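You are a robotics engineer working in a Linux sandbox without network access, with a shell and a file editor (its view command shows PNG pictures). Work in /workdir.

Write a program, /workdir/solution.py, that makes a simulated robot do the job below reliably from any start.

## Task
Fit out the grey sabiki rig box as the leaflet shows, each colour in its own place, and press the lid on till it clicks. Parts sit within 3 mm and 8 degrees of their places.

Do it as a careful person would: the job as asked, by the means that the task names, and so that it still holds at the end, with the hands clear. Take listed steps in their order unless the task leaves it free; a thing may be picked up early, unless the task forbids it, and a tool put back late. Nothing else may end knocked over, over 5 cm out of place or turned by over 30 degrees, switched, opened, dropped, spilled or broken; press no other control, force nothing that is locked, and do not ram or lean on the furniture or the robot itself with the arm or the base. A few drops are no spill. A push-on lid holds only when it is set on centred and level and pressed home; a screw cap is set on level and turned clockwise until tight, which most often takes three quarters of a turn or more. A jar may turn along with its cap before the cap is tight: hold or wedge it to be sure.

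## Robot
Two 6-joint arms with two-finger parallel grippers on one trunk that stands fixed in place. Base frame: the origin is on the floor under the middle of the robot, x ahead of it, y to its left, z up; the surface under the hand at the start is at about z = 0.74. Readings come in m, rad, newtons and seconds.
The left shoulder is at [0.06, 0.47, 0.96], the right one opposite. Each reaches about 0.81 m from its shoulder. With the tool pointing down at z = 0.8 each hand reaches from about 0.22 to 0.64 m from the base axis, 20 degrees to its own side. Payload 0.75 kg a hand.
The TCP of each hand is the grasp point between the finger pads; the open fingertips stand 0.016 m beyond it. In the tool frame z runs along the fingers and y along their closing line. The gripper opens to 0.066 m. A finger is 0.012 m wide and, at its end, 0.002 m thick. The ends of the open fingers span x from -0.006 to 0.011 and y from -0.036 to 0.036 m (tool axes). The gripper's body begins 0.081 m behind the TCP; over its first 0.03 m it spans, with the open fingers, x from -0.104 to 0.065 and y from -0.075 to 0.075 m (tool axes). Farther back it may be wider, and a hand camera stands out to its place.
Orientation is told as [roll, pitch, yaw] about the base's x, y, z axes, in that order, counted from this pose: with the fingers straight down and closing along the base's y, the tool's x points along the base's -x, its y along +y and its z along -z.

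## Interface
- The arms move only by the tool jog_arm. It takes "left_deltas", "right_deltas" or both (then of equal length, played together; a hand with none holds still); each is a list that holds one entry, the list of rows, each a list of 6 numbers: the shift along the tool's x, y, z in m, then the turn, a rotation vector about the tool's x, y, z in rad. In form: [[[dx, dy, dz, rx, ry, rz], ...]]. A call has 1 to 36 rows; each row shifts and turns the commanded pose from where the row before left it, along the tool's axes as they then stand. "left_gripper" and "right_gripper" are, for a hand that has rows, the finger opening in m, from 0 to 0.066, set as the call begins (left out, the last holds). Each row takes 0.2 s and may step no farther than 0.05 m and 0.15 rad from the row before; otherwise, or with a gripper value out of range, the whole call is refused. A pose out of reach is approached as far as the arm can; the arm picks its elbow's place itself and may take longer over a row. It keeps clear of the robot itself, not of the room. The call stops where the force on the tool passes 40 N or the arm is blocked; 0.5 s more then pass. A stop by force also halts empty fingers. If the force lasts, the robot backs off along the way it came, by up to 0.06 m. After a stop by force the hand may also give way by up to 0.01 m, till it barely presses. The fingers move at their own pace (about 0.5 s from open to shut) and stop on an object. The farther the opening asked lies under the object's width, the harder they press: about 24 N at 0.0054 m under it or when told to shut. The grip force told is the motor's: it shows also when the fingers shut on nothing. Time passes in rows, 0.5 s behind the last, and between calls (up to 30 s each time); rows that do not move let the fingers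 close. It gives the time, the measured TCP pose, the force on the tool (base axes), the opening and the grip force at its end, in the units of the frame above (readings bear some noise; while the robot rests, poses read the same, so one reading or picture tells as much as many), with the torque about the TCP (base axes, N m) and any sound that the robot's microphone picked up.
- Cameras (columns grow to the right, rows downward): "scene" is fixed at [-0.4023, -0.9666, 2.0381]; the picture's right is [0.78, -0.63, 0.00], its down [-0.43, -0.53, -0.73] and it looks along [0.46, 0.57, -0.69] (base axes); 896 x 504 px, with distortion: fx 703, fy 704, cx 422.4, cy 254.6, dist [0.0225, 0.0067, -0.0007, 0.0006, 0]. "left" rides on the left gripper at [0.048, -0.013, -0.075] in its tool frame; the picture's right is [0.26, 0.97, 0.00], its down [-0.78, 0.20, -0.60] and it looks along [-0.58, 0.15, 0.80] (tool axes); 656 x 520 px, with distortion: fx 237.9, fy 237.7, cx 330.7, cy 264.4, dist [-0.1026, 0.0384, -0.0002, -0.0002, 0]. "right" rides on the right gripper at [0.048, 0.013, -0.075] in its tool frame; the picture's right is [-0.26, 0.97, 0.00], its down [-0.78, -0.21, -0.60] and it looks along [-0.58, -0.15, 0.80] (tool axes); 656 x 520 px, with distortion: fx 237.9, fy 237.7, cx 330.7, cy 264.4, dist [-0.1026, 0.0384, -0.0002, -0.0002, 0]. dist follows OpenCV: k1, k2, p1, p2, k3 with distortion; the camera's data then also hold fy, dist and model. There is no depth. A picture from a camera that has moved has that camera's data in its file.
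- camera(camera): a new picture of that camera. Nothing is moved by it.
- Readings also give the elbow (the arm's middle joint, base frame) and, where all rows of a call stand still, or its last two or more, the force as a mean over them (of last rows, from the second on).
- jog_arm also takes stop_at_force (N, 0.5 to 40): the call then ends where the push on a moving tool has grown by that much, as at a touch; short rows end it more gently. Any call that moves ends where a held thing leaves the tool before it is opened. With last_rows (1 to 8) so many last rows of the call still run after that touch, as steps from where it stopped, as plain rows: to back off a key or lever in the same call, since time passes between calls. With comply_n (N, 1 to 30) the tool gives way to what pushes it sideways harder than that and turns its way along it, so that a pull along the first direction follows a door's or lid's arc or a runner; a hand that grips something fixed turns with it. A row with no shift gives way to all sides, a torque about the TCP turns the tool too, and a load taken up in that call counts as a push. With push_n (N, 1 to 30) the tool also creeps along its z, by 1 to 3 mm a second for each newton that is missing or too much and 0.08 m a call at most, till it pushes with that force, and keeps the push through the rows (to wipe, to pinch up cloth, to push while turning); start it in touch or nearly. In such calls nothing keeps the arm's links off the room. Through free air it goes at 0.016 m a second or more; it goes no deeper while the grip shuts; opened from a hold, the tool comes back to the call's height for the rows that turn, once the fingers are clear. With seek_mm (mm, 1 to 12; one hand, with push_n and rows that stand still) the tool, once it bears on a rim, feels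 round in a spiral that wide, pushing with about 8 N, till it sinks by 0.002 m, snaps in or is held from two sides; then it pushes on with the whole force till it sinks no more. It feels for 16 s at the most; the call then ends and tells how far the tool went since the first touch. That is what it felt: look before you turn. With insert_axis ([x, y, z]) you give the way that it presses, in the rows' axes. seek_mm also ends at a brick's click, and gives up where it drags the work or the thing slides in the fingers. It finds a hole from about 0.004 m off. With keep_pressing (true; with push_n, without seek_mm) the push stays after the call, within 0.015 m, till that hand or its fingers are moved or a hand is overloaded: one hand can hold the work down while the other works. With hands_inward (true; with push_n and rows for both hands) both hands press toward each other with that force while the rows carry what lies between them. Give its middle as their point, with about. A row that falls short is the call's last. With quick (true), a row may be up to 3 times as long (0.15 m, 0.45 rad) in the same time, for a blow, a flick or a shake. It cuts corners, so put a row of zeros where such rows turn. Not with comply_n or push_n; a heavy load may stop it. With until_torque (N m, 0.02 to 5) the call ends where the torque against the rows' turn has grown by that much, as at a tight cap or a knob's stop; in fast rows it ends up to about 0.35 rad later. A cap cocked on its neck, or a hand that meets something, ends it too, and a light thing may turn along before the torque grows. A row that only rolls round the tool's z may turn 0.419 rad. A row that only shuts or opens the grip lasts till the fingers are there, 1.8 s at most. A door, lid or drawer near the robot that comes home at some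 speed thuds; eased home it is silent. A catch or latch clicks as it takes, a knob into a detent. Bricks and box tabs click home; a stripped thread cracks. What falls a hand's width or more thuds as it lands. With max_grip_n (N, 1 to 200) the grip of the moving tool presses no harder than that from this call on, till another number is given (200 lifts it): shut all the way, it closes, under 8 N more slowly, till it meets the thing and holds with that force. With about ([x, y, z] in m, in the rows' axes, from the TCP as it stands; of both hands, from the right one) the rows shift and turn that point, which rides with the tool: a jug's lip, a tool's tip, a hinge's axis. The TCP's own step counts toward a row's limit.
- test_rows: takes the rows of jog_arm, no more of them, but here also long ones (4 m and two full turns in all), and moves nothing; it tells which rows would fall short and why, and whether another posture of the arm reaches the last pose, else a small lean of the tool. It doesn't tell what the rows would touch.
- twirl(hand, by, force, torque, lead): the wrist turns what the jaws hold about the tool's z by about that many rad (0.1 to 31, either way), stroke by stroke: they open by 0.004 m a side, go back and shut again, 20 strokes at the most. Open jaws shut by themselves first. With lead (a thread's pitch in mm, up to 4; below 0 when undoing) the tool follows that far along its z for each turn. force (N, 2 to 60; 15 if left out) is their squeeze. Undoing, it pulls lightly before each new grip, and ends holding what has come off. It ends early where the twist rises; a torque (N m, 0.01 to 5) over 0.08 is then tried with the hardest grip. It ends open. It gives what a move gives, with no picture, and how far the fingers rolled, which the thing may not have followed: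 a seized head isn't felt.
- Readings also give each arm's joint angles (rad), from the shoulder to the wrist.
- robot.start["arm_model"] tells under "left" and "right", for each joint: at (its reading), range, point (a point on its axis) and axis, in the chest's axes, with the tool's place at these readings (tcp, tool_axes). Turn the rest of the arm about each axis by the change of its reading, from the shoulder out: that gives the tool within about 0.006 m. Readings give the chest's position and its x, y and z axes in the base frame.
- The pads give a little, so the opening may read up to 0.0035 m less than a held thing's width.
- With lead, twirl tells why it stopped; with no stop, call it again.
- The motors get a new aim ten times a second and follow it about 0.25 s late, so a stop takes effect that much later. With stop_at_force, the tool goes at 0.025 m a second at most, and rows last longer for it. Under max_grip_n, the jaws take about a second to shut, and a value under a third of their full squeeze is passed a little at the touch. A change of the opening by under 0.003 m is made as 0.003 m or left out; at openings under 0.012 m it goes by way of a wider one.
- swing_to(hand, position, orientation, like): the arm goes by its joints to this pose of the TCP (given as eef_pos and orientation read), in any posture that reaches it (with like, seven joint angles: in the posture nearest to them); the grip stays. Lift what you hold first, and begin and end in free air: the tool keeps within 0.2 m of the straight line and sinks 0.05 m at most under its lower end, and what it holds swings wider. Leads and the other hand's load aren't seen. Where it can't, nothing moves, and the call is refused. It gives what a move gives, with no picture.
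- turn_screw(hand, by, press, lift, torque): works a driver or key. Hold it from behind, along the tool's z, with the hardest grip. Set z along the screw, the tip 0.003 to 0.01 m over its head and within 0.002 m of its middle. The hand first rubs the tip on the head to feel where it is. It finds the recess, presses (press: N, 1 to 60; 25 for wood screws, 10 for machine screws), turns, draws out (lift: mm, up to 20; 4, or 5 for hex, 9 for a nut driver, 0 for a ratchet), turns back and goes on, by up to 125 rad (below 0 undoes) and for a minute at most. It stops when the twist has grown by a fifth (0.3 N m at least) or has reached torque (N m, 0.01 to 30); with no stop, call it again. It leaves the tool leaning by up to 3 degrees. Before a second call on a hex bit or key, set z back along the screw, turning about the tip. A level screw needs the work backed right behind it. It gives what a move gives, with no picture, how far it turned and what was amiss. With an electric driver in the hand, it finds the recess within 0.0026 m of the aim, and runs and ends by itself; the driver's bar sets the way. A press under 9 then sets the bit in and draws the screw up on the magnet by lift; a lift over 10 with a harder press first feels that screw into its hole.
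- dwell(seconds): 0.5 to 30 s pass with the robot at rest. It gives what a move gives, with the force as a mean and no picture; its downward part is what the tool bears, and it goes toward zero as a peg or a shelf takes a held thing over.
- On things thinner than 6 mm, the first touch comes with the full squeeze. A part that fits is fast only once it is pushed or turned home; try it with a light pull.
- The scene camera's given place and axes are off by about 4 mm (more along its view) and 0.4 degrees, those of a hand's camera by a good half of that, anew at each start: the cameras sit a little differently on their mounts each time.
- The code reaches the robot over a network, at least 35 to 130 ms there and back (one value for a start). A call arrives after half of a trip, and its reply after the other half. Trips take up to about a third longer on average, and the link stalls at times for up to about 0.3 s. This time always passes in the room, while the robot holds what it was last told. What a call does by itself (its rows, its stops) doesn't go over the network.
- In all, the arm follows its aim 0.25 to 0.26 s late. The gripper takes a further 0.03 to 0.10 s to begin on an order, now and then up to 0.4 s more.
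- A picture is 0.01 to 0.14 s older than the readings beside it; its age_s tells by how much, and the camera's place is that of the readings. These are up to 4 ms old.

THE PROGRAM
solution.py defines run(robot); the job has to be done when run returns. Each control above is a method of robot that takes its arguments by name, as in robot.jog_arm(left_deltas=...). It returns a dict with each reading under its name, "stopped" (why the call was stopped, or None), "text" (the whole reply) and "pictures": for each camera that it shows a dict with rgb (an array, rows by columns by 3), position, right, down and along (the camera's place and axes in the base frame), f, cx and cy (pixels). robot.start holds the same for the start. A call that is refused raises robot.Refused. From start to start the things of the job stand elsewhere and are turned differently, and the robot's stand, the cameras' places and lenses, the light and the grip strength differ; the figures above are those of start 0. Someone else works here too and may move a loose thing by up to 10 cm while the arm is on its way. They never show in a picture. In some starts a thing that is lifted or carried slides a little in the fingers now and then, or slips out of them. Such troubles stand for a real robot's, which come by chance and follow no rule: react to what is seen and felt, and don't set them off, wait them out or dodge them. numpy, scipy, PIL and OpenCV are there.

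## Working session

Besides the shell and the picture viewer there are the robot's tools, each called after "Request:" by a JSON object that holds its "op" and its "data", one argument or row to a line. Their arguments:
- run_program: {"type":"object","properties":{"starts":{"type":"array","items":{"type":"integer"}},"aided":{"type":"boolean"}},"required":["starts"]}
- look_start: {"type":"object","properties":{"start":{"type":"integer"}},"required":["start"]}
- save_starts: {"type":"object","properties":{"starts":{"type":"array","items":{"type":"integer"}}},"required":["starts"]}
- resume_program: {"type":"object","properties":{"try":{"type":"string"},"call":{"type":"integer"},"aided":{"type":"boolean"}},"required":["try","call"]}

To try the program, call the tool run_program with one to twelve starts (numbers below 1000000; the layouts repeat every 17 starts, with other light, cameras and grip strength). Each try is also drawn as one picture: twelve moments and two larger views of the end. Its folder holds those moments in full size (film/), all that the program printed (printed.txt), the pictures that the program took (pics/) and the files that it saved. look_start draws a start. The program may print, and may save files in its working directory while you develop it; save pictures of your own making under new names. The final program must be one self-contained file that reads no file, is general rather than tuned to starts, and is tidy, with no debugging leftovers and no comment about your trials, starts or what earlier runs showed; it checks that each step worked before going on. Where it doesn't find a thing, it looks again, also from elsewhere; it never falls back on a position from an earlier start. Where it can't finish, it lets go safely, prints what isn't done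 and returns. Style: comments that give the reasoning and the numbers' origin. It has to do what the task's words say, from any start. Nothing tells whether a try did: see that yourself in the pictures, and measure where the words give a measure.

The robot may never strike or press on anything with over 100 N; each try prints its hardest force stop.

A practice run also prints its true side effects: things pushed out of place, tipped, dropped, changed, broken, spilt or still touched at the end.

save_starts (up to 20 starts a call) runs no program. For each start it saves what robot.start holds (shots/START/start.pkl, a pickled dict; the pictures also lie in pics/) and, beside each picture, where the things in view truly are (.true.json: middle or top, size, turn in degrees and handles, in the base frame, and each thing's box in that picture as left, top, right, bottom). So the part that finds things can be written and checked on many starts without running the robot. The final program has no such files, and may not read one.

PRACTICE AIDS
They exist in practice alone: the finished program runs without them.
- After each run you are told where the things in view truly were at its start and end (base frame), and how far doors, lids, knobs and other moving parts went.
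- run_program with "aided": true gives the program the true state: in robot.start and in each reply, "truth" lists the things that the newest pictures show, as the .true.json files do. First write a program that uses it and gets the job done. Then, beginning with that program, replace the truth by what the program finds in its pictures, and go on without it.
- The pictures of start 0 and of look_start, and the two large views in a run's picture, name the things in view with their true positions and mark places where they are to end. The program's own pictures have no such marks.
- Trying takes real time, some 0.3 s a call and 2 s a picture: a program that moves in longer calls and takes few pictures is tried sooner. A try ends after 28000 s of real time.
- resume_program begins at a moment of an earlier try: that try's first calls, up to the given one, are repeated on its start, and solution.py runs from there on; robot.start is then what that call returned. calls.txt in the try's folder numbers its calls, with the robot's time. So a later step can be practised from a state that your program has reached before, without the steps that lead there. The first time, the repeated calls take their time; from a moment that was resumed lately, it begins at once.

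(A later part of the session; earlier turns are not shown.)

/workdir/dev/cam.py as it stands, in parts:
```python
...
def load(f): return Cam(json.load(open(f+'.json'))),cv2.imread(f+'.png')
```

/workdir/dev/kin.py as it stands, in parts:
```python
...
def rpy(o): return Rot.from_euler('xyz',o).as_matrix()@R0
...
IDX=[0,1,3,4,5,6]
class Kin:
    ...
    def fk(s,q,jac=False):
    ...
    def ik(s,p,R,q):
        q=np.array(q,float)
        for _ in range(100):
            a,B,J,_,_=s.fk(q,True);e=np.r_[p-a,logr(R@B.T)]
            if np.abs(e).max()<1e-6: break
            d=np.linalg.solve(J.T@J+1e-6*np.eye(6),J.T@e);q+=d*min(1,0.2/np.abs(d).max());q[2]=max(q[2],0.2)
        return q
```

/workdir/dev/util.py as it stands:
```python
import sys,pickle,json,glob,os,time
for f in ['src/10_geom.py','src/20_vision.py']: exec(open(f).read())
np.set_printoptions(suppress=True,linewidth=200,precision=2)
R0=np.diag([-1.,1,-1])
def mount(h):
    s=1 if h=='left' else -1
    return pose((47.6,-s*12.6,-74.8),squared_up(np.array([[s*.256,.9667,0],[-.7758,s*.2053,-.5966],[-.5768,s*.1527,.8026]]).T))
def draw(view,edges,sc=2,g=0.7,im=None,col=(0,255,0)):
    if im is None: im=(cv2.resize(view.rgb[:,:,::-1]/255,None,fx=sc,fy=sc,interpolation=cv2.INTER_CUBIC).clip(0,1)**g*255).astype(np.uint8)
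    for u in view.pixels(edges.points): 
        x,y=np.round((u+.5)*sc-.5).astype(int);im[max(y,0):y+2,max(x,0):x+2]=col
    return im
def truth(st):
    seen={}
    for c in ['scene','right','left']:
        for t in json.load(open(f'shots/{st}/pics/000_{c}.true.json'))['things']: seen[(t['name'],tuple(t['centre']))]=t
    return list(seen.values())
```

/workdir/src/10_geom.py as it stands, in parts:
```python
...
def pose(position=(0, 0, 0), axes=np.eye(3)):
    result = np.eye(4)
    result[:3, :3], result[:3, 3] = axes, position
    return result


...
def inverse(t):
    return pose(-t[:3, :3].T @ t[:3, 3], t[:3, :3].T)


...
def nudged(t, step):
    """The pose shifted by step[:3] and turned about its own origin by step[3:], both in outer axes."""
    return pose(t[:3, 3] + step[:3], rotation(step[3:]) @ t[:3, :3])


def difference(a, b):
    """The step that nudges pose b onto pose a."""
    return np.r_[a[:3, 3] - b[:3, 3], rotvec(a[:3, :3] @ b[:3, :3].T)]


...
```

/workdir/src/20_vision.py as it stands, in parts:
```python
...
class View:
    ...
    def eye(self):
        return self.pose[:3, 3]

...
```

```bash
cd /workdir && cat > tmp/a.py <<'EOF'
exec(open('dev/util.py').read());exec(open('dev/kin.py').read())
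from scipy.optimize import least_squares
W=pose((-480,-10,-758))
for st in(13,16):
  O=pickle.load(open(f'tmp/reg_005_start{st}.pkl','rb'));L=pickle.load(open(f'runs/005_start{st}/log.pkl','rb'))
  S=pickle.load(open(f'shots/{st}/start.pkl','rb'))
  for h in('right','left'):
    k=Kin(S,h);rows=[]
    for o in O:
        if o['h']!=h or o['score']<0.28 or o['r']['tag']=='fing' or o['i'] in(23,24): continue
        q=np.array(o['r'][h+'_joint angles'])[IDX];qp=np.array((L[o['i']-1] if o['i'] else S)[h+'_joint angles'])[IDX]
        p,R,J,A,P=k.fk(q,True)
        g=np.zeros(6)
        for m,pt,n in((0.8,(P[1]+P[2])/2,2),(0.7,(P[2]+P[4])/2,3),(0.9,P[4]+0.09*R[:,2]+0.01*R[:,0],6)):
            for j in range(n): g[j]+=A[j]@np.cross(pt-P[j],[0,0,-9.81*m])
        rows.append((o['i'],q,np.sign(q-qp),g,o['tool'],o['told']))
    def T(q):
        p,R=k.fk(q);return W@pose(p*1000,R)
    def res(x,use):
        x=x*use;out=[]
        for i,q,s,g,tool,told in rows:
            d=x[:6]+x[18:24]*g+x[24:30]*s+x[30:36]*np.sin(q)+x[36:42]*np.cos(q)
            m=nudged(np.eye(4),x[6:12])@T(q+d)@inverse(T(q))@told@nudged(np.eye(4),x[12:18])
            out.append(difference(tool,m)*[1,1,1,100,100,100])
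        return np.array(out)
    sd=np.r_[[.05]*6,[3]*3,[.005]*3,[2]*3,[.005]*3,[.005]*6,[.005]*6,[.01]*12]
    for name,idx in [('off',[0]),('off+mount',[0,2]),('+base',[0,1,2]),('+grav',[0,1,2,3]),('+back',[0,1,2,3,4]),('+ecc',[0,1,2,3,5,6]),('all',range(7))]:
        use=np.zeros((7,6));use[list(idx)]=1;use=use.ravel()
        f=least_squares(lambda x:np.r_[res(x*sd,use).ravel()/.3,x],np.zeros(42),loss='soft_l1',max_nfev=8)
        r=res(f.x*sd,use);print(st,h,name,r.std(0).round(2))
        if name in('+base','+back','all'): print((f.x*sd*use).reshape(7,6)[list(idx)]*np.array([[1000]*6,[1,1,1,1000,1000,1000],[1,1,1,1000,1000,1000]]+[[1000]*6]*4)[list(idx)])
EOF
export OMP_NUM_THREADS=1 OPENBLAS_NUM_THREADS=1; time python3 tmp/a.py
```

```text
13 right off [0.76 2.23 1.29 0.63 0.69 0.11]
13 right off+mount [0.7  2.18 1.28 0.63 0.71 0.13]
13 right +base [0.71 2.1  1.29 0.64 0.76 0.15]
[[ 12.39  -4.47   0.49  13.45 -13.73  15.63]
 [ -0.38   0.03  -0.11   0.24  -0.29  -0.41]
 [  0.06  -0.12   0.06  -0.03  -0.08   0.16]]
13 right +grav [0.42 2.1  0.96 0.6  0.39 0.36]
13 right +back [0.4  2.1  0.95 0.61 0.39 0.37]
[[  3.22 -11.7   13.33  41.99 -37.98  71.08]
 [ -1.69  -0.64  -0.34   1.07  -1.23  -1.48]
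 [  0.3   -0.61   0.11  -0.15  -0.37   0.71]
 [ -0.    -0.12   0.41  -0.    -0.05   0.  ]
 [  0.15  -0.06   0.21   0.35  -0.11  -0.08]]
13 right +ecc [0.83 2.08 1.34 0.67 0.85 0.2 ]
13 right all [0.83 2.08 1.33 0.66 0.86 0.2 ]
[[12.93 -1.46 -2.53  9.48 -8.87  8.3 ]
 [-0.18  0.06 -0.06  0.11 -0.15 -0.18]
 [ 0.03 -0.05  0.03 -0.02 -0.04  0.08]
 [ 0.   -0.18 -0.12 -0.   -0.01  0.  ]
 [ 0.04 -0.07  0.06  0.04 -0.   -0.01]
 [ 0.43 -0.06 -0.07  0.   -0.32  0.05]
 [ 0.3  -0.02 -0.08  0.38 -0.14  0.13]]
13 left off [1.86 1.8  0.3  0.31 0.36 0.31]
13 left off+mount [0.95 0.82 0.32 0.31 0.36 0.23]
13 left +base [1.01 1.01 0.37 0.38 0.44 0.51]
[[-18.91  -5.22   6.66  48.73  -1.21 -31.03]
 [  0.32   0.37   0.03  -0.62   0.54  -0.66]
 [ -1.13   0.25  -0.06   0.24   0.13   0.31]]
13 left +grav [0.43 0.29 0.28 0.26 0.42 0.19]
13 left +back [0.82 0.75 0.3  0.3  0.35 0.25]
[[-23.13  -6.5    6.02  62.33  -2.75 -44.28]
 [  0.38   0.57   0.1   -0.75   0.74  -0.91]
 [ -1.49   0.35  -0.11   0.33   0.1    0.44]
 [  0.     0.18   0.35   0.06   0.15  -0.  ]
 [  0.25  -0.25   0.15  -0.19  -0.36  -0.19]]
13 left +ecc [0.81 0.8  0.32 0.3  0.33 0.25]
13 left all [0.83 0.77 0.3  0.29 0.34 0.25]
[[-22.39  -6.49   5.31  60.34  -2.52 -44.3 ]
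 [  0.36   0.57   0.09  -0.74   0.71  -0.9 ]
 [ -1.45   0.35  -0.1    0.32   0.08   0.44]
 [ -0.     0.22   0.36   0.05   0.14  -0.  ]
 [  0.24  -0.25   0.13  -0.2   -0.33  -0.18]
 [  0.12   0.26   0.52  -0.02  -0.36  -0.19]
 [ -1.2   -0.43  -0.45   2.41   0.57  -0.73]]
16 right off [1.9  2.16 0.75 0.15 0.2  0.09]
16 right off+mount [1.   1.24 0.4  0.24 0.23 0.21]
16 right +base [0.94 1.22 0.27 0.23 0.24 0.22]
[[ 14.66   4.86 -13.86 -57.63  26.6   20.52]
 [  0.45   0.82   0.43  -1.86  -0.01  -0.21]
 [  1.57   0.66  -0.21   0.25  -0.12   0.21]]
16 right +grav [1.5  1.75 0.53 0.15 0.21 0.1 ]
16 right +back [1.44 1.7  0.53 0.16 0.22 0.11]
[[  8.95  -5.82  -0.92 -37.36   8.7    6.43]
 [ -0.07   0.11   0.14  -0.58  -0.29  -0.13]
 [  0.57   0.24  -0.08   0.19  -0.06   0.07]
 [  0.     0.31   0.08  -0.03  -0.    -0.  ]
 [ -0.74   0.15  -0.26  -0.02   0.01  -0.04]]
16 right +ecc [1.5  1.75 0.48 0.16 0.21 0.09]
16 right all [1.44 1.7  0.48 0.16 0.22 0.1 ]
[[  8.78  -5.43  -0.76 -36.54   8.46   6.7 ]
 [ -0.07   0.11   0.13  -0.57  -0.29  -0.14]
 [  0.57   0.24  -0.07   0.18  -0.06   0.07]
 [ -0.     0.27   0.08  -0.03  -0.    -0.  ]
 [ -0.73   0.15  -0.23  -0.02   0.    -0.04]
 [ -0.03   0.27  -0.3   -0.     0.3    0.16]
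 [  0.5   -0.56   0.44  -1.46   0.14   0.2 ]]
16 left off [1.95 1.98 0.59 0.27 0.16 0.09]
16 left off+mount [0.82 1.04 0.34 0.21 0.18 0.1 ]
16 left +base [0.81 0.94 0.32 0.21 0.17 0.09]
[[  7.36  -6.12  13.06 -14.4  -25.29   1.86]
 [ -0.66   0.09  -0.26  -0.49  -0.61   0.67]
 [  0.89   1.49   0.21  -0.32  -0.06  -0.02]]
16 left +grav [0.69 0.83 0.31 0.21 0.15 0.08]
16 left +back [0.41 0.48 0.24 0.25 0.15 0.08]
[[  8.7   -3.13  10.27 -16.82 -24.67 -17.02]
 [ -0.67   0.16  -0.18  -0.5   -0.38   0.59]
 [  1.13   2.08   0.22  -0.47   0.01   0.17]
 [ -0.    -0.07  -0.39  -0.02  -0.29   0.  ]
 [ -0.46  -0.06  -0.16   0.31  -0.47   0.03]]
16 left +ecc [0.48 0.44 0.23 0.23 0.15 0.08]
16 left all [0.77 0.92 0.31 0.22 0.16 0.09]
[[  6.92  -3.5   12.05 -13.83 -24.23   1.49]
 [ -0.65   0.08  -0.19  -0.34  -0.53   0.67]
 [  0.85   1.47   0.18  -0.29  -0.06  -0.01]
 [  0.    -0.18  -0.17  -0.02  -0.2    0.  ]
 [ -0.54  -0.03  -0.01   0.32  -0.39   0.02]
 [  0.22   0.3    0.28  -0.    -0.59  -0.03]
 [  0.15  -0.42  -0.01  -0.55  -0.86   0.11]]
real	2m13.215s
user	2m12.721s
sys	0m0.448s
```

```bash
cd /workdir && cat > tmp/a.py <<'EOF'
exec(open('dev/util.py').read());exec(open('dev/kin.py').read())
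W=pose((-480,-10,-758))
def sk(v): return np.array([[0,-v[2],v[1]],[v[2],0,-v[0]],[-v[1],v[0],0]])
for st in(13,16):
  O=pickle.load(open(f'tmp/reg_005_start{st}.pkl','rb'));L=pickle.load(open(f'runs/005_start{st}/log.pkl','rb'))
  S=pickle.load(open(f'shots/{st}/start.pkl','rb'))
  for h in('right','left'):
    k=Kin(S,h);rows=[]
    for o in O:
        if o['h']!=h or o['score']<0.28 or o['i'] in(23,24): continue
        if o['r']['tag']=='fing': continue
        q=np.array(o['r'][h+'_joint angles'])[IDX];qp=np.array((L[o['i']-1] if o['i'] else S)[h+'_joint angles'])[IDX]
        p,R,J,A,P=k.fk(q,True)
        g=np.zeros(6)
        for m,pt,n in((0.8,(P[1]+P[2])/2,2),(0.7,(P[2]+P[4])/2,3),(0.9,P[4]+0.09*R[:,2]+0.01*R[:,0],6)):
            for j in range(n): g[j]+=A[j]@np.cross(pt-P[j],[0,0,-9.81*m])
        rows.append((o['i'],q,np.sign(q-qp),g,o['tool'],o['told']))
    def T(q):
        p,R,J,_,_=k.fk(q,True);J[:3]*=1000;return W@pose(p*1000,R),J
    wt=np.array([1,1,1,100,100,100])
    def res(x):
        out=[];JJ=[]
        for i,q,s,g,tool,told in rows:
            d=x[:6]+x[18:24]*g+x[24:30]*s+x[30:36]*np.sin(q)+x[36:42]*np.cos(q)
            t,J=T(q+d)
            m=nudged(np.eye(4),x[6:12])@t@inverse(T(q)[0])@told@nudged(np.eye(4),x[12:18])
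            Jb=np.eye(6);Jb[:3,3:]=-sk(m[:3,3])
            JJ.append(np.hstack([J,Jb,np.kron(np.eye(2),m[:3,:3]),J*g,J*s,J*np.sin(q),J*np.cos(q)])*wt[:,None])
            out.append(difference(tool,m)*wt)
        return np.array(out),np.vstack(JJ)
    sd=np.r_[[.05]*6,[3]*3,[.005]*3,[2]*3,[.005]*3,[.005]*6,[.005]*6,[.01]*12]
    for name,idx in [('off+mount',[0,2]),('+base',[0,1,2]),('+grav',[0,2,3]),('+back',[0,2,3,4]),('+ecc',[0,2,3,5,6]),('all',range(7))]:
        use=np.zeros((7,6));use[list(idx)]=1;s_=use.ravel()*sd;u=np.zeros(42)
        for it in range(4):
            r,J=res(u*s_);J=J*s_/.25;u+=np.linalg.solve(J.T@J+np.eye(42),J.T@r.ravel()/.25-u)
        r,_=res(u*s_);print(st,h,name,r.std(0).round(2))
        if name in('+back',): print((u*s_).reshape(7,6)[list(idx)]*np.array([[1000]*6,[1,1,1,1000,1000,1000],[1,1,1,1000,1000,1000]]+[[1000]*6]*4)[list(idx)])
EOF
export OMP_NUM_THREADS=1 OPENBLAS_NUM_THREADS=1; time python3 tmp/a.py
```

```text
13 right off+mount [1.47 3.12 0.55 0.55 0.58 0.1 ]
13 right +base [0.26 0.24 0.18 0.11 0.17 0.07]
13 right +grav [1.24 2.7  1.26 0.44 0.58 0.08]
13 right +back [1.21 2.64 1.27 0.45 0.56 0.09]
[[ 12.02 -29.3  -47.54  19.41 -99.23  55.81]
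 [  1.31  -1.89  -0.71  -1.12  -2.7   -0.26]
 [  0.    -1.44  34.51  46.22 -38.24  -1.  ]
 [  0.8   -1.11  -0.66   1.    -1.93   0.18]]
13 right +ecc [0.93 1.45 0.8  0.62 0.74 0.25]
13 right all [0.2  0.17 0.14 0.11 0.18 0.06]
13 left off+mount [0.72 0.29 0.31 0.11 0.14 0.08]
13 left +base [0.22 0.21 0.22 0.08 0.14 0.08]
13 left +grav [0.68 0.34 0.31 0.12 0.15 0.08]
13 left +back [0.67 0.33 0.3  0.11 0.16 0.1 ]
[[-28.55 -11.53   5.1   73.83  -3.56 -57.81]
 [ -2.67   0.54   0.47  -0.65  -4.89   0.56]
 [  0.     0.47   1.51   3.5   -1.33  -0.18]
 [  0.24  -0.32  -0.17   0.7   -0.34  -0.29]]
13 left +ecc [0.36 0.43 0.25 0.1  0.17 0.09]
13 left all [0.18 0.16 0.19 0.07 0.14 0.06]
16 right off+mount [0.48 0.62 0.44 0.15 0.21 0.1 ]
16 right +base [0.25 0.17 0.15 0.08 0.14 0.05]
16 right +grav [0.42 0.54 0.52 0.14 0.21 0.1 ]
16 right +back [0.4  0.54 0.51 0.13 0.22 0.1 ]
[[ 13.07   9.48   5.39 -50.01  14.74  15.68]
 [  2.8    0.82  -4.5   -1.01   0.15   0.29]
 [  0.     0.35  -5.96  -7.18   3.61   0.06]
 [ -0.15   0.29   0.37   0.54   0.05  -0.02]]
16 right +ecc [0.29 0.26 0.33 0.17 0.22 0.13]
16 right all [0.22 0.15 0.12 0.1  0.17 0.04]
16 left off+mount [0.23 0.39 0.23 0.16 0.09 0.08]
16 left +base [0.2  0.16 0.17 0.09 0.1  0.06]
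16 left +grav [0.23 0.38 0.23 0.16 0.09 0.07]
16 left +back [0.22 0.37 0.22 0.16 0.1  0.07]
[[  8.81 -10.65  13.09 -15.2  -22.97  -3.56]
 [  1.38   2.59   1.96  -1.92   0.87   0.07]
 [  0.     0.29  -0.31   3.99  -0.1   -0.05]
 [ -0.07  -0.14  -0.34   0.22  -0.02   0.26]]
16 left +ecc [0.24 0.3  0.21 0.17 0.12 0.08]
16 left all [0.12 0.14 0.15 0.1  0.12 0.04]
real	0m3.492s
user	0m2.914s
sys	0m0.547s
```

```bash
cd /workdir && sed -i "s/if name in('+back',)/if name in('+base','all')/; s/for name,idx in \[.*\]:$/for name,idx in [('+base',[0,1,2]),('b+grav',[0,1,2,3]),('b+back',[0,1,2,4]),('b+ecc',[0,1,2,5,6]),('all',range(7))]:/; s/\[3\]\*3,\[.005\]\*3,\[2\]/[8]*3,[.02]*3,[2]/" tmp/a.py && export OMP_NUM_THREADS=1 OPENBLAS_NUM_THREADS=1; python3 tmp/a.py
```

```text
13 right +base [0.26 0.24 0.18 0.11 0.17 0.07]
[[  7.05   6.24  -6.21  21.82 -73.27  35.45]
 [ -9.24  -7.43   1.37   2.39  -2.55 -15.05]
 [  0.26  -0.94  -1.6    0.14  -1.44   0.43]]
13 right b+grav [0.23 0.21 0.2  0.12 0.17 0.07]
13 right b+back [0.25 0.23 0.15 0.11 0.18 0.06]
13 right b+ecc [0.23 0.18 0.17 0.1  0.17 0.07]
13 right all [0.2  0.17 0.14 0.1  0.18 0.06]
[[  4.74 -10.7    1.55  20.28 -73.96  35.96]
 [-10.73  -7.63  -1.65   0.54   0.17 -13.66]
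 [  0.18  -0.88  -1.76   0.02  -1.32   0.31]
 [  0.     1.77  -2.81   2.47  -0.46  -0.05]
 [  0.07   0.26   0.05   0.19  -0.31  -0.32]
 [ -1.3   -4.18  -2.3    0.08   4.47   0.57]
 [  2.97   4.08  -2.19   0.81   0.6    0.15]]
13 left +base [0.22 0.2  0.22 0.08 0.14 0.08]
[[-26.94   0.46   6.24  76.32  -6.75 -54.08]
 [ -0.18   1.36   2.17  -0.67  -3.6   -3.36]
 [ -2.58   0.61  -0.54  -1.14  -4.32   0.54]]
13 left b+grav [0.21 0.21 0.18 0.08 0.13 0.08]
13 left b+back [0.19 0.15 0.23 0.08 0.14 0.08]
13 left b+ecc [0.22 0.2  0.19 0.07 0.13 0.06]
13 left all [0.18 0.16 0.19 0.07 0.13 0.07]
[[-23.93  -8.69  13.86  73.51  -4.   -53.81]
 [  0.35   1.7    0.86  -0.57  -3.86  -2.69]
 [ -2.63   0.54   0.15  -1.07  -4.32   0.55]
 [  0.     0.44  -2.81  -0.68   2.    -0.05]
 [ -0.12  -0.25  -0.58   0.06  -0.49  -0.03]
 [ -0.98   1.86  -0.07  -0.8    0.77  -0.38]
 [ -2.12   1.81   1.58   2.94   4.27   0.55]]
16 right +base [0.25 0.16 0.16 0.08 0.14 0.05]
[[  9.53   6.38  -0.49 -43.83  11.22  15.59]
 [  1.65   2.6    2.13  -2.09  -6.66   4.62]
 [  2.98   0.7   -3.59  -1.2   -0.33   0.19]]
16 right b+grav [0.25 0.15 0.16 0.08 0.14 0.05]
16 right b+back [0.23 0.15 0.16 0.1  0.16 0.05]
16 right b+ecc [0.25 0.15 0.15 0.09 0.15 0.03]
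16 right all [0.22 0.15 0.12 0.09 0.16 0.04]
[[  8.5   -0.94  -1.28 -42.26   9.73  15.75]
 [  1.77   1.89   1.61  -2.84  -5.7    3.86]
 [  3.01   0.68  -3.24  -0.98  -0.05   0.14]
 [  0.     0.89   0.46   2.09  -0.74   0.04]
 [  0.07  -0.     0.1    0.51  -0.23   0.07]
 [  0.85  -3.61  -2.04  -0.15   1.53   0.21]
 [  2.09   2.36  -1.1   -1.69   1.87   0.39]]
16 left +base [0.2  0.16 0.16 0.07 0.1  0.06]
[[  7.82 -11.35   7.76 -17.88 -23.5   -5.09]
 [ -2.45   0.68  -3.84   2.7    7.08   1.6 ]
 [  1.29   2.55   1.5   -1.85   1.02   0.1 ]]
16 left b+grav [0.18 0.16 0.14 0.08 0.1  0.06]
16 left b+back [0.16 0.16 0.15 0.08 0.11 0.06]
16 left b+ecc [0.15 0.16 0.14 0.07 0.1  0.05]
16 left all [0.11 0.14 0.14 0.08 0.12 0.04]
[[  9.35 -18.12   4.29 -17.2  -15.22  -4.95]
 [ -3.05   1.48  -6.36   3.96   8.92   1.81]
 [  1.24   2.53   1.55  -1.66   0.99   0.07]
 [  0.     0.42  -0.28   0.85   0.03  -0.02]
 [ -0.07  -0.06  -0.19   0.58  -0.17  -0.22]
 [ -1.88   2.8    0.05  -0.45  -2.19  -0.1 ]
 [  0.27   0.03  -3.55  -0.69  -3.49   0.52]]
```

```bash
cd /workdir && sed -n '/^def run/,$p' solution.py; cat > tmp/a.py <<'EOF'
import pickle,numpy as np
exec(open('dev/kin.py').read())
st=13
L=pickle.load(open(f'runs/006_start{st}/log.pkl','rb'));S=pickle.load(open(f'shots/{st}/start.pkl','rb'))
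print(len(L));k=Kin(S,'right');q00=None
for r in L[:75]:
    h,p,R=r['cmd']
    if h!='right': continue
    q=np.array(r[h+'_joint angles'])[IDX];qc=k.ik(p,R,q);qm=k.ik(np.array(r[h+'_eef_pos']),rpy(r[h+'_orientation']),q)
    if q00 is None: q00=qc
    print(' '.join('%6.1f'%x for x in (qc-q00)*1000),'|',' '.join('%5.1f'%x for x in (qm-qc)*1000),'|',' '.join('%5.1f'%x for x in r[h+'_force']),'%.1f'%r['t'])
EOF
python3 tmp/a.py
```

```text
def run(robot):
    L,R=Arm(robot,'left'),Arm(robot,'right')
    R.at((.47,-.05,.87),0,0.25,pic=False,hold=2)
    p0=R.p.copy();R0_=R.R
    def st(d,**k): R.go(p0+np.array(d)/1000,R0_,**{'pic':False,'tag':'step',**k})
    for z in list(range(-3,-31,-3))+list(range(-27,10,3))+list(range(6,-16,-3)): st([0,0,z],pic=z in(-30,9,-15))
    for y in list(range(-2,-15,-2))+list(range(-12,3,2)): st([0,y,-15],pic=y in(-14,2))
    for x in list(range(-2,-15,-2))+list(range(-12,3,2)): st([x,2,-15],pic=x in(-14,2))
    for k in range(3): st([2,2,-15],hold=4)
    q=R.k.ik(R.p,R.R,R.k.q0)
    for j in range(6):
        for d in (6,12,18,24,30,24,18,12,6,0,-6):
            qq=q.copy();qq[j]+=d/1000
            R.go(*R.k.fk(qq),pic=d in(30,-6),tag=f'j{j}')
        q[j]-=0.006
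    r=R.go(R.p+[0,0,-0.002],R.R,pic=False,stop_at_force=5);print(r['text'])
    pickle.dump(LOG,open('log.pkl','wb'))
132
   0.0    0.0    0.0    0.0    0.0    0.0 |  -0.6  -4.9 -13.3   2.4  12.1   1.0 |   0.6   0.1   0.8 2.0
   0.0    3.3    4.3    0.0   -7.6   -0.0 |  -0.5  -6.0 -15.5   1.5  13.2   1.1 |   0.5   1.0   2.1 2.8
   0.0    6.6    8.5    0.0  -15.1   -0.0 |  -0.9  -5.6 -15.3   3.3  11.2  -0.1 |   0.2   0.6   0.7 3.5
   0.0   10.0   12.5    0.0  -22.5   -0.0 |  -0.6  -5.7 -16.7   3.2  12.8   0.1 |   1.0   0.7   1.1 4.3
   0.0   13.5   16.4    0.0  -29.9   -0.0 |  -0.9  -8.5 -10.5   3.3   9.5  -0.2 |   1.1   0.8   2.0 5.1
   0.0   17.1   20.1    0.0  -37.2   -0.0 |  -0.5  -9.3  -8.4   3.2   8.1   0.2 |   0.4   0.8   1.1 5.8
   0.0   20.7   23.8    0.0  -44.5   -0.0 |  -0.9  -8.5 -11.0   3.3   9.9  -0.2 |   0.3  -0.5   1.7 6.7
   0.0   24.5   27.2    0.0  -51.7   -0.0 |  -0.2  -8.7  -9.9   3.1   9.0   0.5 |   0.5   0.8   0.4 7.5
   0.0   28.3   30.6    0.0  -58.9   -0.0 |   0.0  -7.0 -10.9   1.4   9.7   1.6 |   0.2  -0.1   1.8 8.2
   0.0   32.1   33.8    0.0  -65.9   -0.1 |  -0.1  -7.0 -11.2   1.5  10.1   1.4 |   0.3   0.6   1.7 9.0
   0.0   36.1   36.9    0.0  -73.0   -0.1 |  -0.4  -6.8 -11.9   3.2  11.9   0.6 |   0.9   0.3   1.1 9.8
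   0.0   32.1   33.8    0.0  -65.9   -0.1 |  -0.4  -2.5  -8.5   3.2   4.2   0.6 |   0.3   1.3   0.4 10.6
   0.0   28.3   30.6    0.0  -58.9   -0.0 |  -0.3   1.0  -3.4   3.0   3.4  -0.2 |  -0.2  -0.6   0.6 11.4
   0.0   24.5   27.2    0.0  -51.7   -0.0 |  -0.3   6.1  -3.1   3.0   3.6   0.5 |  -0.6  -0.1  -0.6 12.2
   0.0   20.7   23.8    0.0  -44.5   -0.0 |   0.4  10.2  -0.2   2.6   3.5   3.2 |  -1.3  -1.1  -0.6 12.9
  -0.0   17.1   20.1    0.0  -37.2   -0.0 |  -0.3  12.3   5.5   2.6   0.6   1.1 |  -0.9  -1.1  -1.9 13.7
  -0.0   13.5   16.4    0.0  -29.9   -0.0 |   0.2  15.8   8.0   0.9   0.4   3.0 |  -0.9  -0.4  -0.8 14.5
  -0.0   10.0   12.5    0.0  -22.5   -0.0 |   0.3  19.9   4.0   0.9   3.1   3.4 |  -0.8  -1.0  -2.1 15.4
  -0.0    6.6    8.5    0.0  -15.1   -0.0 |   0.7  23.9  -1.8   0.8   4.9   3.9 |   0.0  -0.3  -2.4 16.2
  -0.0    3.3    4.3    0.0   -7.6   -0.0 |  -0.1  22.8   5.5   2.3   0.8   0.7 |   1.2   1.4  -1.1 16.9
  -0.0   -0.0    0.0    0.0   -0.0   -0.0 |  -0.1  25.7   3.0   2.3   3.1   1.0 |  -0.6   0.8  -2.1 17.7
  -0.0   -3.2   -4.4   -0.0    7.6    0.0 |   0.1  25.3   3.5   2.2   3.1   1.3 |   0.7   0.3  -2.3 18.5
  -0.0   -6.3   -9.0   -0.0   15.3    0.0 |  -0.6  23.4   5.8   4.0   1.2  -0.3 |   1.0   0.2  -2.5 19.3
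  -0.0   -9.3  -13.8   -0.0   23.1    0.0 |   0.1  25.9   1.0   2.2   5.0   1.4 |   0.9   0.0  -1.6 20.0
  -0.0   -6.3   -9.0   -0.0   15.3    0.0 |  -0.1  21.2  -2.4   2.2  10.2   0.8 |   0.4   0.6  -1.3 20.9
  -0.0   -3.2   -4.4   -0.0    7.6    0.0 |   0.3  17.7  -6.6   1.6   8.2   2.3 |   2.1   1.3  -1.3 21.6
  -0.0    0.0   -0.0    0.0    0.0   -0.0 |   0.1  14.9 -11.9   1.6  12.0   1.7 |   2.1   2.4  -0.3 22.4
  -0.0    3.3    4.3    0.0   -7.6   -0.0 |  -0.0  10.3 -14.7   2.1  13.1   1.5 |   2.6   2.0  -0.2 23.2
   0.0    6.6    8.5    0.0  -15.1   -0.0 |   0.7   7.9 -14.5   1.1  11.8   2.2 |   1.1   2.6  -0.2 23.9
   0.0   10.0   12.5    0.0  -22.5   -0.0 |   0.5   2.8 -10.3   1.9   9.2   1.2 |   2.0   1.5   0.6 24.7
   0.0   13.5   16.4    0.0  -29.9   -0.0 |   0.5  -0.5 -10.7   1.9  10.0   0.8 |   2.2   1.8   0.0 25.5
   0.0   17.1   20.1    0.0  -37.2   -0.0 |   0.6  -4.6 -11.2   2.1   9.7   2.2 |   0.0   1.4   0.5 26.3
  -2.6   11.4   30.7    0.8  -42.1   -3.0 |   3.1   1.1 -12.0   1.2   9.7   3.8 |   1.0   1.1   0.9 27.1
  -5.2    5.8   41.2    1.5  -47.0   -5.9 |   5.1   5.8 -12.5   1.4   7.6   5.9 |   1.8   1.3   0.0 27.9
  -7.9    0.3   51.5    2.3  -51.8   -8.9 |   4.3  11.1 -11.8   1.4  10.1   7.2 |   2.9   2.7   0.5 28.7
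 -10.5   -5.1   61.6    3.1  -56.5  -11.9 |   5.5  17.4 -13.0  -0.0  10.6   7.6 |   3.2   3.1  -0.2 29.4
 -13.2  -10.5   71.7    3.9  -61.1  -14.9 |   6.4  21.7 -12.5  -1.2  10.8   9.6 |   4.7   3.3  -0.8 30.2
 -15.8  -15.9   81.6    4.7  -65.7  -17.9 |   5.1  21.5  -8.6   0.5   9.1   5.8 |   4.2   4.8  -1.7 31.0
 -18.5  -21.1   91.4    5.5  -70.2  -21.0 |   4.7  19.9  -6.2   0.5   8.3   5.4 |   3.7   4.4  -0.3 31.8
 -15.8  -15.9   81.6    4.7  -65.7  -17.9 |   2.1  14.4   3.4   1.3   4.3   2.4 |   1.6   2.1  -1.7 32.6
 -13.2  -10.5   71.7    3.9  -61.1  -14.9 |  -0.1   8.3   7.4   0.6   1.5   2.0 |  -0.8  -2.0  -0.3 33.4
 -10.5   -5.1   61.6    3.1  -56.5  -11.9 |  -1.4   3.7   3.8   3.3   3.2  -0.3 |  -1.4  -1.7  -0.6 34.2
  -7.9    0.3   51.5    2.3  -51.8   -8.9 |  -2.2  -0.6   0.3   2.9   6.8   0.6 |  -3.8  -2.0  -0.6 34.9
  -5.2    5.8   41.2    1.5  -47.0   -5.9 |  -2.5  -6.4   3.4   3.9   3.2  -0.8 |  -3.4  -3.3   0.3 35.7
  -2.6   11.4   30.7    0.8  -42.1   -3.0 |  -2.5  -9.8   7.8   3.3  -0.7   1.0 |  -3.2  -3.8  -0.7 36.5
   0.0   17.1   20.1    0.0  -37.2   -0.0 |  -1.9  -6.0   1.5   3.1   4.7   2.2 |  -3.2  -4.0   0.4 37.3
   2.6   22.8    9.4   -0.7  -32.2    2.9 |  -2.2  -8.2   3.4   3.7   4.9  -0.4 |  -2.7  -3.8  -0.2 38.0
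   5.3   17.3   19.8   -1.5  -37.1    5.9 |  -1.5  -2.9  -6.8   3.6   9.9   0.3 |  -0.9  -0.2  -0.3 38.9
   7.9   11.8   30.1   -2.3  -41.9    8.9 |  -1.3   2.4 -14.5   3.5   9.5   0.2 |   1.4   0.3   0.6 39.7
  10.6    6.3   40.2   -3.1  -46.6   11.9 |  -0.5   7.3 -11.9   2.6   8.3   2.1 |   1.8   2.0   0.1 40.4
  13.4    1.0   50.3   -3.9  -51.2   15.0 |  -1.6  12.1 -12.1   2.5   8.7   0.7 |   3.0   2.7   0.0 41.2
  16.1   -4.3   60.1   -4.7  -55.8   18.0 |  -2.0  16.2 -13.1   5.2   8.9  -0.5 |   2.9   3.7  -0.1 42.0
  18.8   -9.6   69.9   -5.5  -60.3   21.1 |  -1.2  21.2 -13.5   3.0  10.8   1.0 |   3.9   4.1  -0.8 42.8
  21.6  -14.7   79.5   -6.3  -64.7   24.3 |  -0.6  26.1 -12.8   2.2   8.6   2.4 |   3.9   4.1  -1.2 43.5
  18.8   -9.6   69.9   -5.5  -60.3   21.1 |   1.7  19.7  -1.2   3.1   2.0   4.1 |   0.9   1.8  -2.2 44.4
  16.1   -4.3   60.1   -4.7  -55.8   18.0 |   5.2  14.8   4.4   0.5   2.7   8.9 |  -0.3  -0.3  -0.5 45.1
  13.4    1.0   50.3   -3.9  -51.2   15.0 |   6.4   8.9   6.3   1.0   0.5   8.2 |  -1.0  -1.3  -1.2 45.9
  10.6    6.3   40.2   -3.1  -46.6   11.9 |   6.5   5.2   0.4  -0.9   4.5   8.4 |  -2.2  -2.4  -0.5 46.7
   7.9   11.8   30.1   -2.3  -41.9    8.9 |   6.1  -0.9   2.9  -0.1   3.2   7.1 |  -2.5  -3.8   0.0 47.5
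   5.3   17.3   19.8   -1.5  -37.1    5.9 |   6.3  -5.0   2.5  -2.2   3.5   8.6 |  -3.5  -3.4  -0.8 48.2
   2.6   22.8    9.4   -0.7  -32.2    2.9 |   5.1  -7.2   2.8  -0.2   4.0   6.4 |  -3.0  -3.1  -1.2 49.0
  -0.1   28.4   -1.2    0.0  -27.3   -0.1 |   5.5  -7.5   3.4  -0.3   3.7   6.8 |  -3.6  -3.2   0.4 49.8
  -0.1   28.4   -1.2    0.0  -27.3   -0.1 |   5.2  -6.1  -0.2  -0.3   5.9   6.5 |  -3.5  -3.5   0.3 51.4
  -0.1   28.4   -1.2    0.0  -27.3   -0.1 |   4.7  -5.6  -1.3  -0.1   6.4   5.9 |  -2.9  -2.9   0.3 53.0
  -0.1   28.4   -1.2    0.0  -27.3   -0.1 |   4.3  -5.8  -0.7   0.8   5.3   5.1 |  -2.5  -2.8  -0.1 54.5
   5.9   28.4   -1.2    0.0  -27.3   -0.1 |  -1.1  -4.8  -2.6   0.1   2.8   4.5 |  -1.7  -1.6   0.8 55.3
  11.9   28.4   -1.2    0.0  -27.3   -0.1 |  -3.5  -5.1  -2.0   7.0   5.8   3.9 |  -2.2  -2.4  -0.9 56.1
  17.9   28.4   -1.2    0.0  -27.3   -0.1 |  -0.6  -4.6  -2.3   5.6   6.3   6.4 |  -1.1  -0.5   0.8 56.9
  23.9   28.4   -1.2    0.0  -27.3   -0.1 |  -3.4  -4.9  -1.7   6.9   5.3   4.0 |  -3.2  -3.1  -0.1 57.6
  29.9   28.4   -1.2    0.0  -27.3   -0.1 |  -1.5  -4.9  -1.3   6.7   4.9   5.0 |  -2.6  -3.0  -0.3 58.5
  23.9   28.4   -1.2    0.0  -27.3   -0.1 |   4.5  -4.9  -1.4   5.2   5.1  -0.5 |  -2.1  -0.6   0.6 59.3
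  17.9   28.4   -1.2    0.0  -27.3   -0.1 |   3.8  -3.6  -5.6   5.3  10.8  -0.8 |  -3.1  -2.9   0.3 60.1
  11.9   28.4   -1.2    0.0  -27.3   -0.1 |   4.1  -3.9  -5.2   5.0   5.0  -0.1 |  -0.5   0.3   1.0 60.9
   5.9   28.4   -1.2    0.0  -27.3   -0.1 |   4.5  -2.4  -8.1   5.2   9.3  -0.5 |  -1.2  -2.3   0.1 61.6
  -0.1   28.4   -1.2    0.0  -27.3   -0.1 |   1.6  -2.3  -7.7   6.3   8.8  -4.7 |  -1.9  -1.6   0.1 62.4
```

```bash
cd /workdir && cat > tmp/a.py <<'EOF'
import pickle,numpy as np
exec(open('dev/kin.py').read())
st=16
L=pickle.load(open(f'runs/006_start{st}/log.pkl','rb'));S=pickle.load(open(f'shots/{st}/start.pkl','rb'))
k=Kin(S,'right');q00=None
for i,r in enumerate(L):
    h,p,R=r['cmd']
    q=np.array(r[h+'_joint angles'])[IDX];qc=k.ik(p,R,q)
    if q00 is None: q00=qc
    pm,Rm=k.fk(q)
    if i<32 or 59<i<66 or 76<i<110: print('%3d'%i,' '.join('%4.0f'%x for x in (qc-q00)*1000),'|',' '.join('%3.0f'%x for x in (q-qc)*1000),'|',' '.join('%4.1f'%x for x in (np.array(r[h+'_eef_pos'])-pm)*1000))
print(L[-1]['text'])
EOF
python3 tmp/a.py
```

```text
  0    0    0    0    0    0    0 |  -2  -8  -2   1   4   1 | -0.2 -0.1  0.3
  1    0    3    4    0   -8   -0 |  -2 -11  -7   1   8   1 |  0.0 -0.0  0.1
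  2    0    7    8    0  -15   -0 |  -2 -10  -7   1   7   1 | -0.0 -0.1  0.2
  3    0   10   13    0  -23   -0 |  -2 -11  -8   1   7   1 | -0.2 -0.1 -0.5
  4    0   14   16    0  -30   -0 |  -2 -10 -10   1   8   1 | -0.3 -0.1 -0.4
  5   -0   17   20    0  -37   -0 |  -2  -7 -11   1   8   1 | -0.3  0.2  0.9
  6    0   21   24    0  -45   -0 |  -2  -7 -15   1  11   1 | -0.3 -0.2 -0.2
  7    0   24   27    0  -52   -0 |  -2  -6 -16   1  12   1 | -0.1  0.3 -0.1
  8   -0   28   31    0  -59   -0 |  -2  -6 -13   1   8   1 | -0.5  0.2  0.5
  9    0   32   34    0  -66   -0 |  -2  -7 -15   1   9   1 | -0.6 -0.2 -0.5
 10   -0   36   37    0  -73   -0 |  -2  -5 -14   1  11   2 | -0.0  0.4  0.9
 11   -0   32   34    0  -66   -0 |  -2  -1 -11   1   4   1 | -0.2  0.2  0.5
 12   -0   28   31    0  -59   -0 |  -2   3  -8   1   1   1 | -0.3  0.4  0.4
 13   -0   24   27    0  -52   -0 |  -2   7  -4   1  -1   1 | -0.3  0.3  0.4
 14   -0   21   24    0  -45   -0 |  -2  11  -1   1  -2   1 | -0.3  0.3  0.4
 15   -0   17   20    0  -37   -0 |  -2  14   3   1  -1   1 | -0.3  0.2  0.5
 16   -0   14   16    0  -30   -0 |  -2  18   6   1  -1   1 | -0.5  0.2  0.9
 17   -0   10   13    0  -23   -0 |  -2  19   6   1   0   1 | -0.3  0.3 -0.1
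 18   -0    7    8    0  -15   -0 |  -2  23   3   1   2   1 | -0.4  0.3  0.3
 19   -0    3    4    0   -8   -0 |  -2  26   6   1  -1   1 | -0.3  0.3  0.7
 20   -0   -0    0    0   -0   -0 |  -2  25   5   1   1   1 | -0.5 -0.0 -0.4
 21   -0   -3   -4   -0    8    0 |  -2  27   4   1  -0   1 | -0.4 -0.0  0.5
 22   -0   -6   -9   -0   15    0 |  -2  29   4   1   0   1 | -0.1  0.3  0.4
 23   -0   -9  -14   -0   23    0 |  -2  27   7   1  -1   1 | -0.4  0.1 -0.1
 24   -0   -6   -9   -0   15    0 |  -2  24  -1   1   7   1 | -0.1  0.3  0.3
 25   -0   -3   -4   -0    8    0 |  -2  20  -6   1  10   1 | -0.1  0.4  0.8
 26   -0   -0    0    0   -0   -0 |  -2  17 -10   1   9   1 | -0.1  0.5  0.9
 27   -0    3    4    0   -8   -0 |  -2  14 -12   1   9   1 | -0.5  0.4  0.8
 28   -0    7    8    0  -15   -0 |  -2  11 -14   1  10   1 | -0.8  0.1  0.6
 29   -0   10   13    0  -23   -0 |  -2   7 -11   1   7   1 | -0.8  0.3  0.4
 30   -0   14   16    0  -30   -0 |  -2   4 -12   1   8   1 | -0.7  0.4  0.8
 31   -0   17   20    0  -37   -0 |  -2   0 -13   1  10   1 | -0.7  0.3  0.3
 60    3   23    9   -1  -32    3 |   3  -9   9   0  -2   6 | -0.5  0.4  0.1
 61   -0   28   -1    0  -27   -0 |   1  -6   3   1   1   5 | -0.6  0.5  0.3
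 62   -0   28   -1    0  -27   -0 |   1  -4   1   1   1   5 | -0.5  0.4  0.8
 63   -0   28   -1    0  -27   -0 |   1  -4  -1   1   1   5 | -0.8  0.1  0.1
 64   -0   28   -1    0  -27   -0 |   1  -4  -1   1   3   5 | -0.5  0.4  0.0
 65    6   28   -1    0  -27   -0 |  -5  -4  -2   1   3   5 | -0.7  0.2 -0.2
 77   -6   40   -1    0  -27   -0 |   2  -8  -6   1   5   2 | -0.0  0.0  0.1
 78   -6   46   -1    0  -27   -0 |   2 -12  -1   1  -2   2 | -0.2 -0.3 -0.4
 79   -6   52   -1    0  -27   -0 |   2  -2  -6   1   8   2 | -0.3 -0.2 -0.3
 80   -6   58   -1    0  -27   -0 |   2  -6  -6   2   5   2 | -0.1 -0.2  0.2
 81   -6   52   -1    0  -27   -0 |   2  -0  -6   2   8   2 |  0.1 -0.2  0.3
 82   -6   46   -1    0  -27   -0 |   0   6  -9   2  12   2 | -0.5  0.5 -0.1
 83   -6   40   -1    0  -27   -0 |   0  12  -9   4   7   2 | -0.5  0.3 -0.2
 84   -6   34   -1    0  -27   -0 |   0  18  -9   6   8   2 | -0.3  0.4 -0.0
 85   -6   28   -1    0  -27   -0 |   0  24  -9   4   7   2 | -0.5  0.3  0.1
 86   -6   22   -1    0  -27   -0 |   0  30  -9   6   8   2 | -0.3  0.2  1.0
 87   -6   22    5    0  -27   -0 |   0  24  -5   4  -0   2 | -0.2  0.4 -0.2
 88   -6   22   11    0  -27   -0 |   0  24 -11   6   1   2 | -0.6 -0.3  0.1
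 89   -6   22   17    0  -27   -0 |   0  24 -13   2   5   2 | -0.5  0.4  0.6
 90   -6   22   23    0  -27   -0 |   0  23  -9   4   1   2 | -0.4 -0.1 -0.1
 91   -6   22   29    0  -27   -0 |   0  23 -13   2   3  -0 | -0.5 -0.1  0.0
 92   -6   22   23    0  -27   -0 |   0  23  -7   1  12  -0 | -0.0  0.2  0.6
 93   -6   22   17    0  -27   -0 |   0  23  -3   2   5   2 | -0.7  0.0  0.5
 94   -6   22   11    0  -27   -0 |   0  21  -7   2   8   2 | -0.5  0.1 -0.1
 95   -6   22    5    0  -27   -0 |   0  21  -1   6   8  -0 | -0.1  0.0  0.3
 96   -6   22   -1    0  -27   -0 |   0  21  -4   4   8  -0 | -0.4  0.3  0.3
 97   -6   22   -7    0  -27   -0 |   0  21  -2   4   5  -0 | -0.2  0.1  0.4
 98   -6   22   -7    6  -27   -0 |   0  19  -2   0   3  -0 | -0.6 -0.0 -0.6
 99   -6   22   -7   12  -27   -0 |   0  19  -3   3   5  -2 | -0.2 -0.1 -0.3
100   -6   22   -7   18  -27   -0 |   0  19  -7   4   7  -4 | -0.2 -0.2 -0.5
101   -6   22   -7   24  -27   -0 |   0  19  -7  -1   7  -4 | -0.0 -0.2 -0.2
102   -6   22   -7   30  -27   -0 |   0  19  -7  -1   7   2 |  0.0 -0.2  0.1
103   -6   22   -7   24  -27   -0 |   0  19  -7   3   7   2 | -0.1  0.1  0.5
104   -6   22   -7   18  -27   -0 |   0  17  -7   9   5   2 | -0.2 -0.4 -0.7
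105   -6   22   -7   12  -27   -0 |   0  17  -7   4   5   2 | -0.3 -0.1 -0.7
106   -6   22   -7    6  -27   -0 |   0  17  -7   2   5   3 | -0.1 -0.3 -0.4
107   -6   22   -7    0  -27   -0 |   0  17  -7   6   5   3 | -0.2 -0.1 -0.2
108   -6   22   -7   -6  -27   -0 |   0  17  -7   7   5  -0 | -0.0 -0.1  0.1
109   -6   22   -7   -6  -21   -0 |   0  17  -7   5   2  -0 | -0.3 -0.3  0.3
t: 110.4
left_eef_pos: [0.3153, 0.2741, 1.0679]
left_orientation: [0.01, 0.012, -0.003]
left_force: [-0.3, -0.1, 0.3]
left_moment: [0.02, 0.0, 0.01]
left_finger_gap: 0.0659
left_finger_force: 0.0
left_joint angles: [0.654, -0.113, 0.0, 1.676, 0.0, 1.597, 0.649]
left_elbow: [0.0801, 0.455, 1.2649]
right_eef_pos: [0.4764, -0.0486, 0.8565]
right_orientation: [0.183, -0.178, -0.021]
right_force: [-0.2, 1.2, -0.1]
right_moment: [-0.03, 0.07, 0.0]
right_finger_gap: 0.0659
right_finger_force: 0.1
right_joint angles: [0.791, 0.78, 0.0, 1.066, 0.0, 1.04, 0.794]
right_elbow: [0.2379, -0.29, 1.1311]
right joints allow a turn about the tool's z of: [2.269, -3.84]
chest position: [0.0002, 0.0, 0.9599]
chest axes: [[1.0, 0.0, 0.0], [0.0, 1.0, 0.0], [0.0, 0.0, 1.0]]
```

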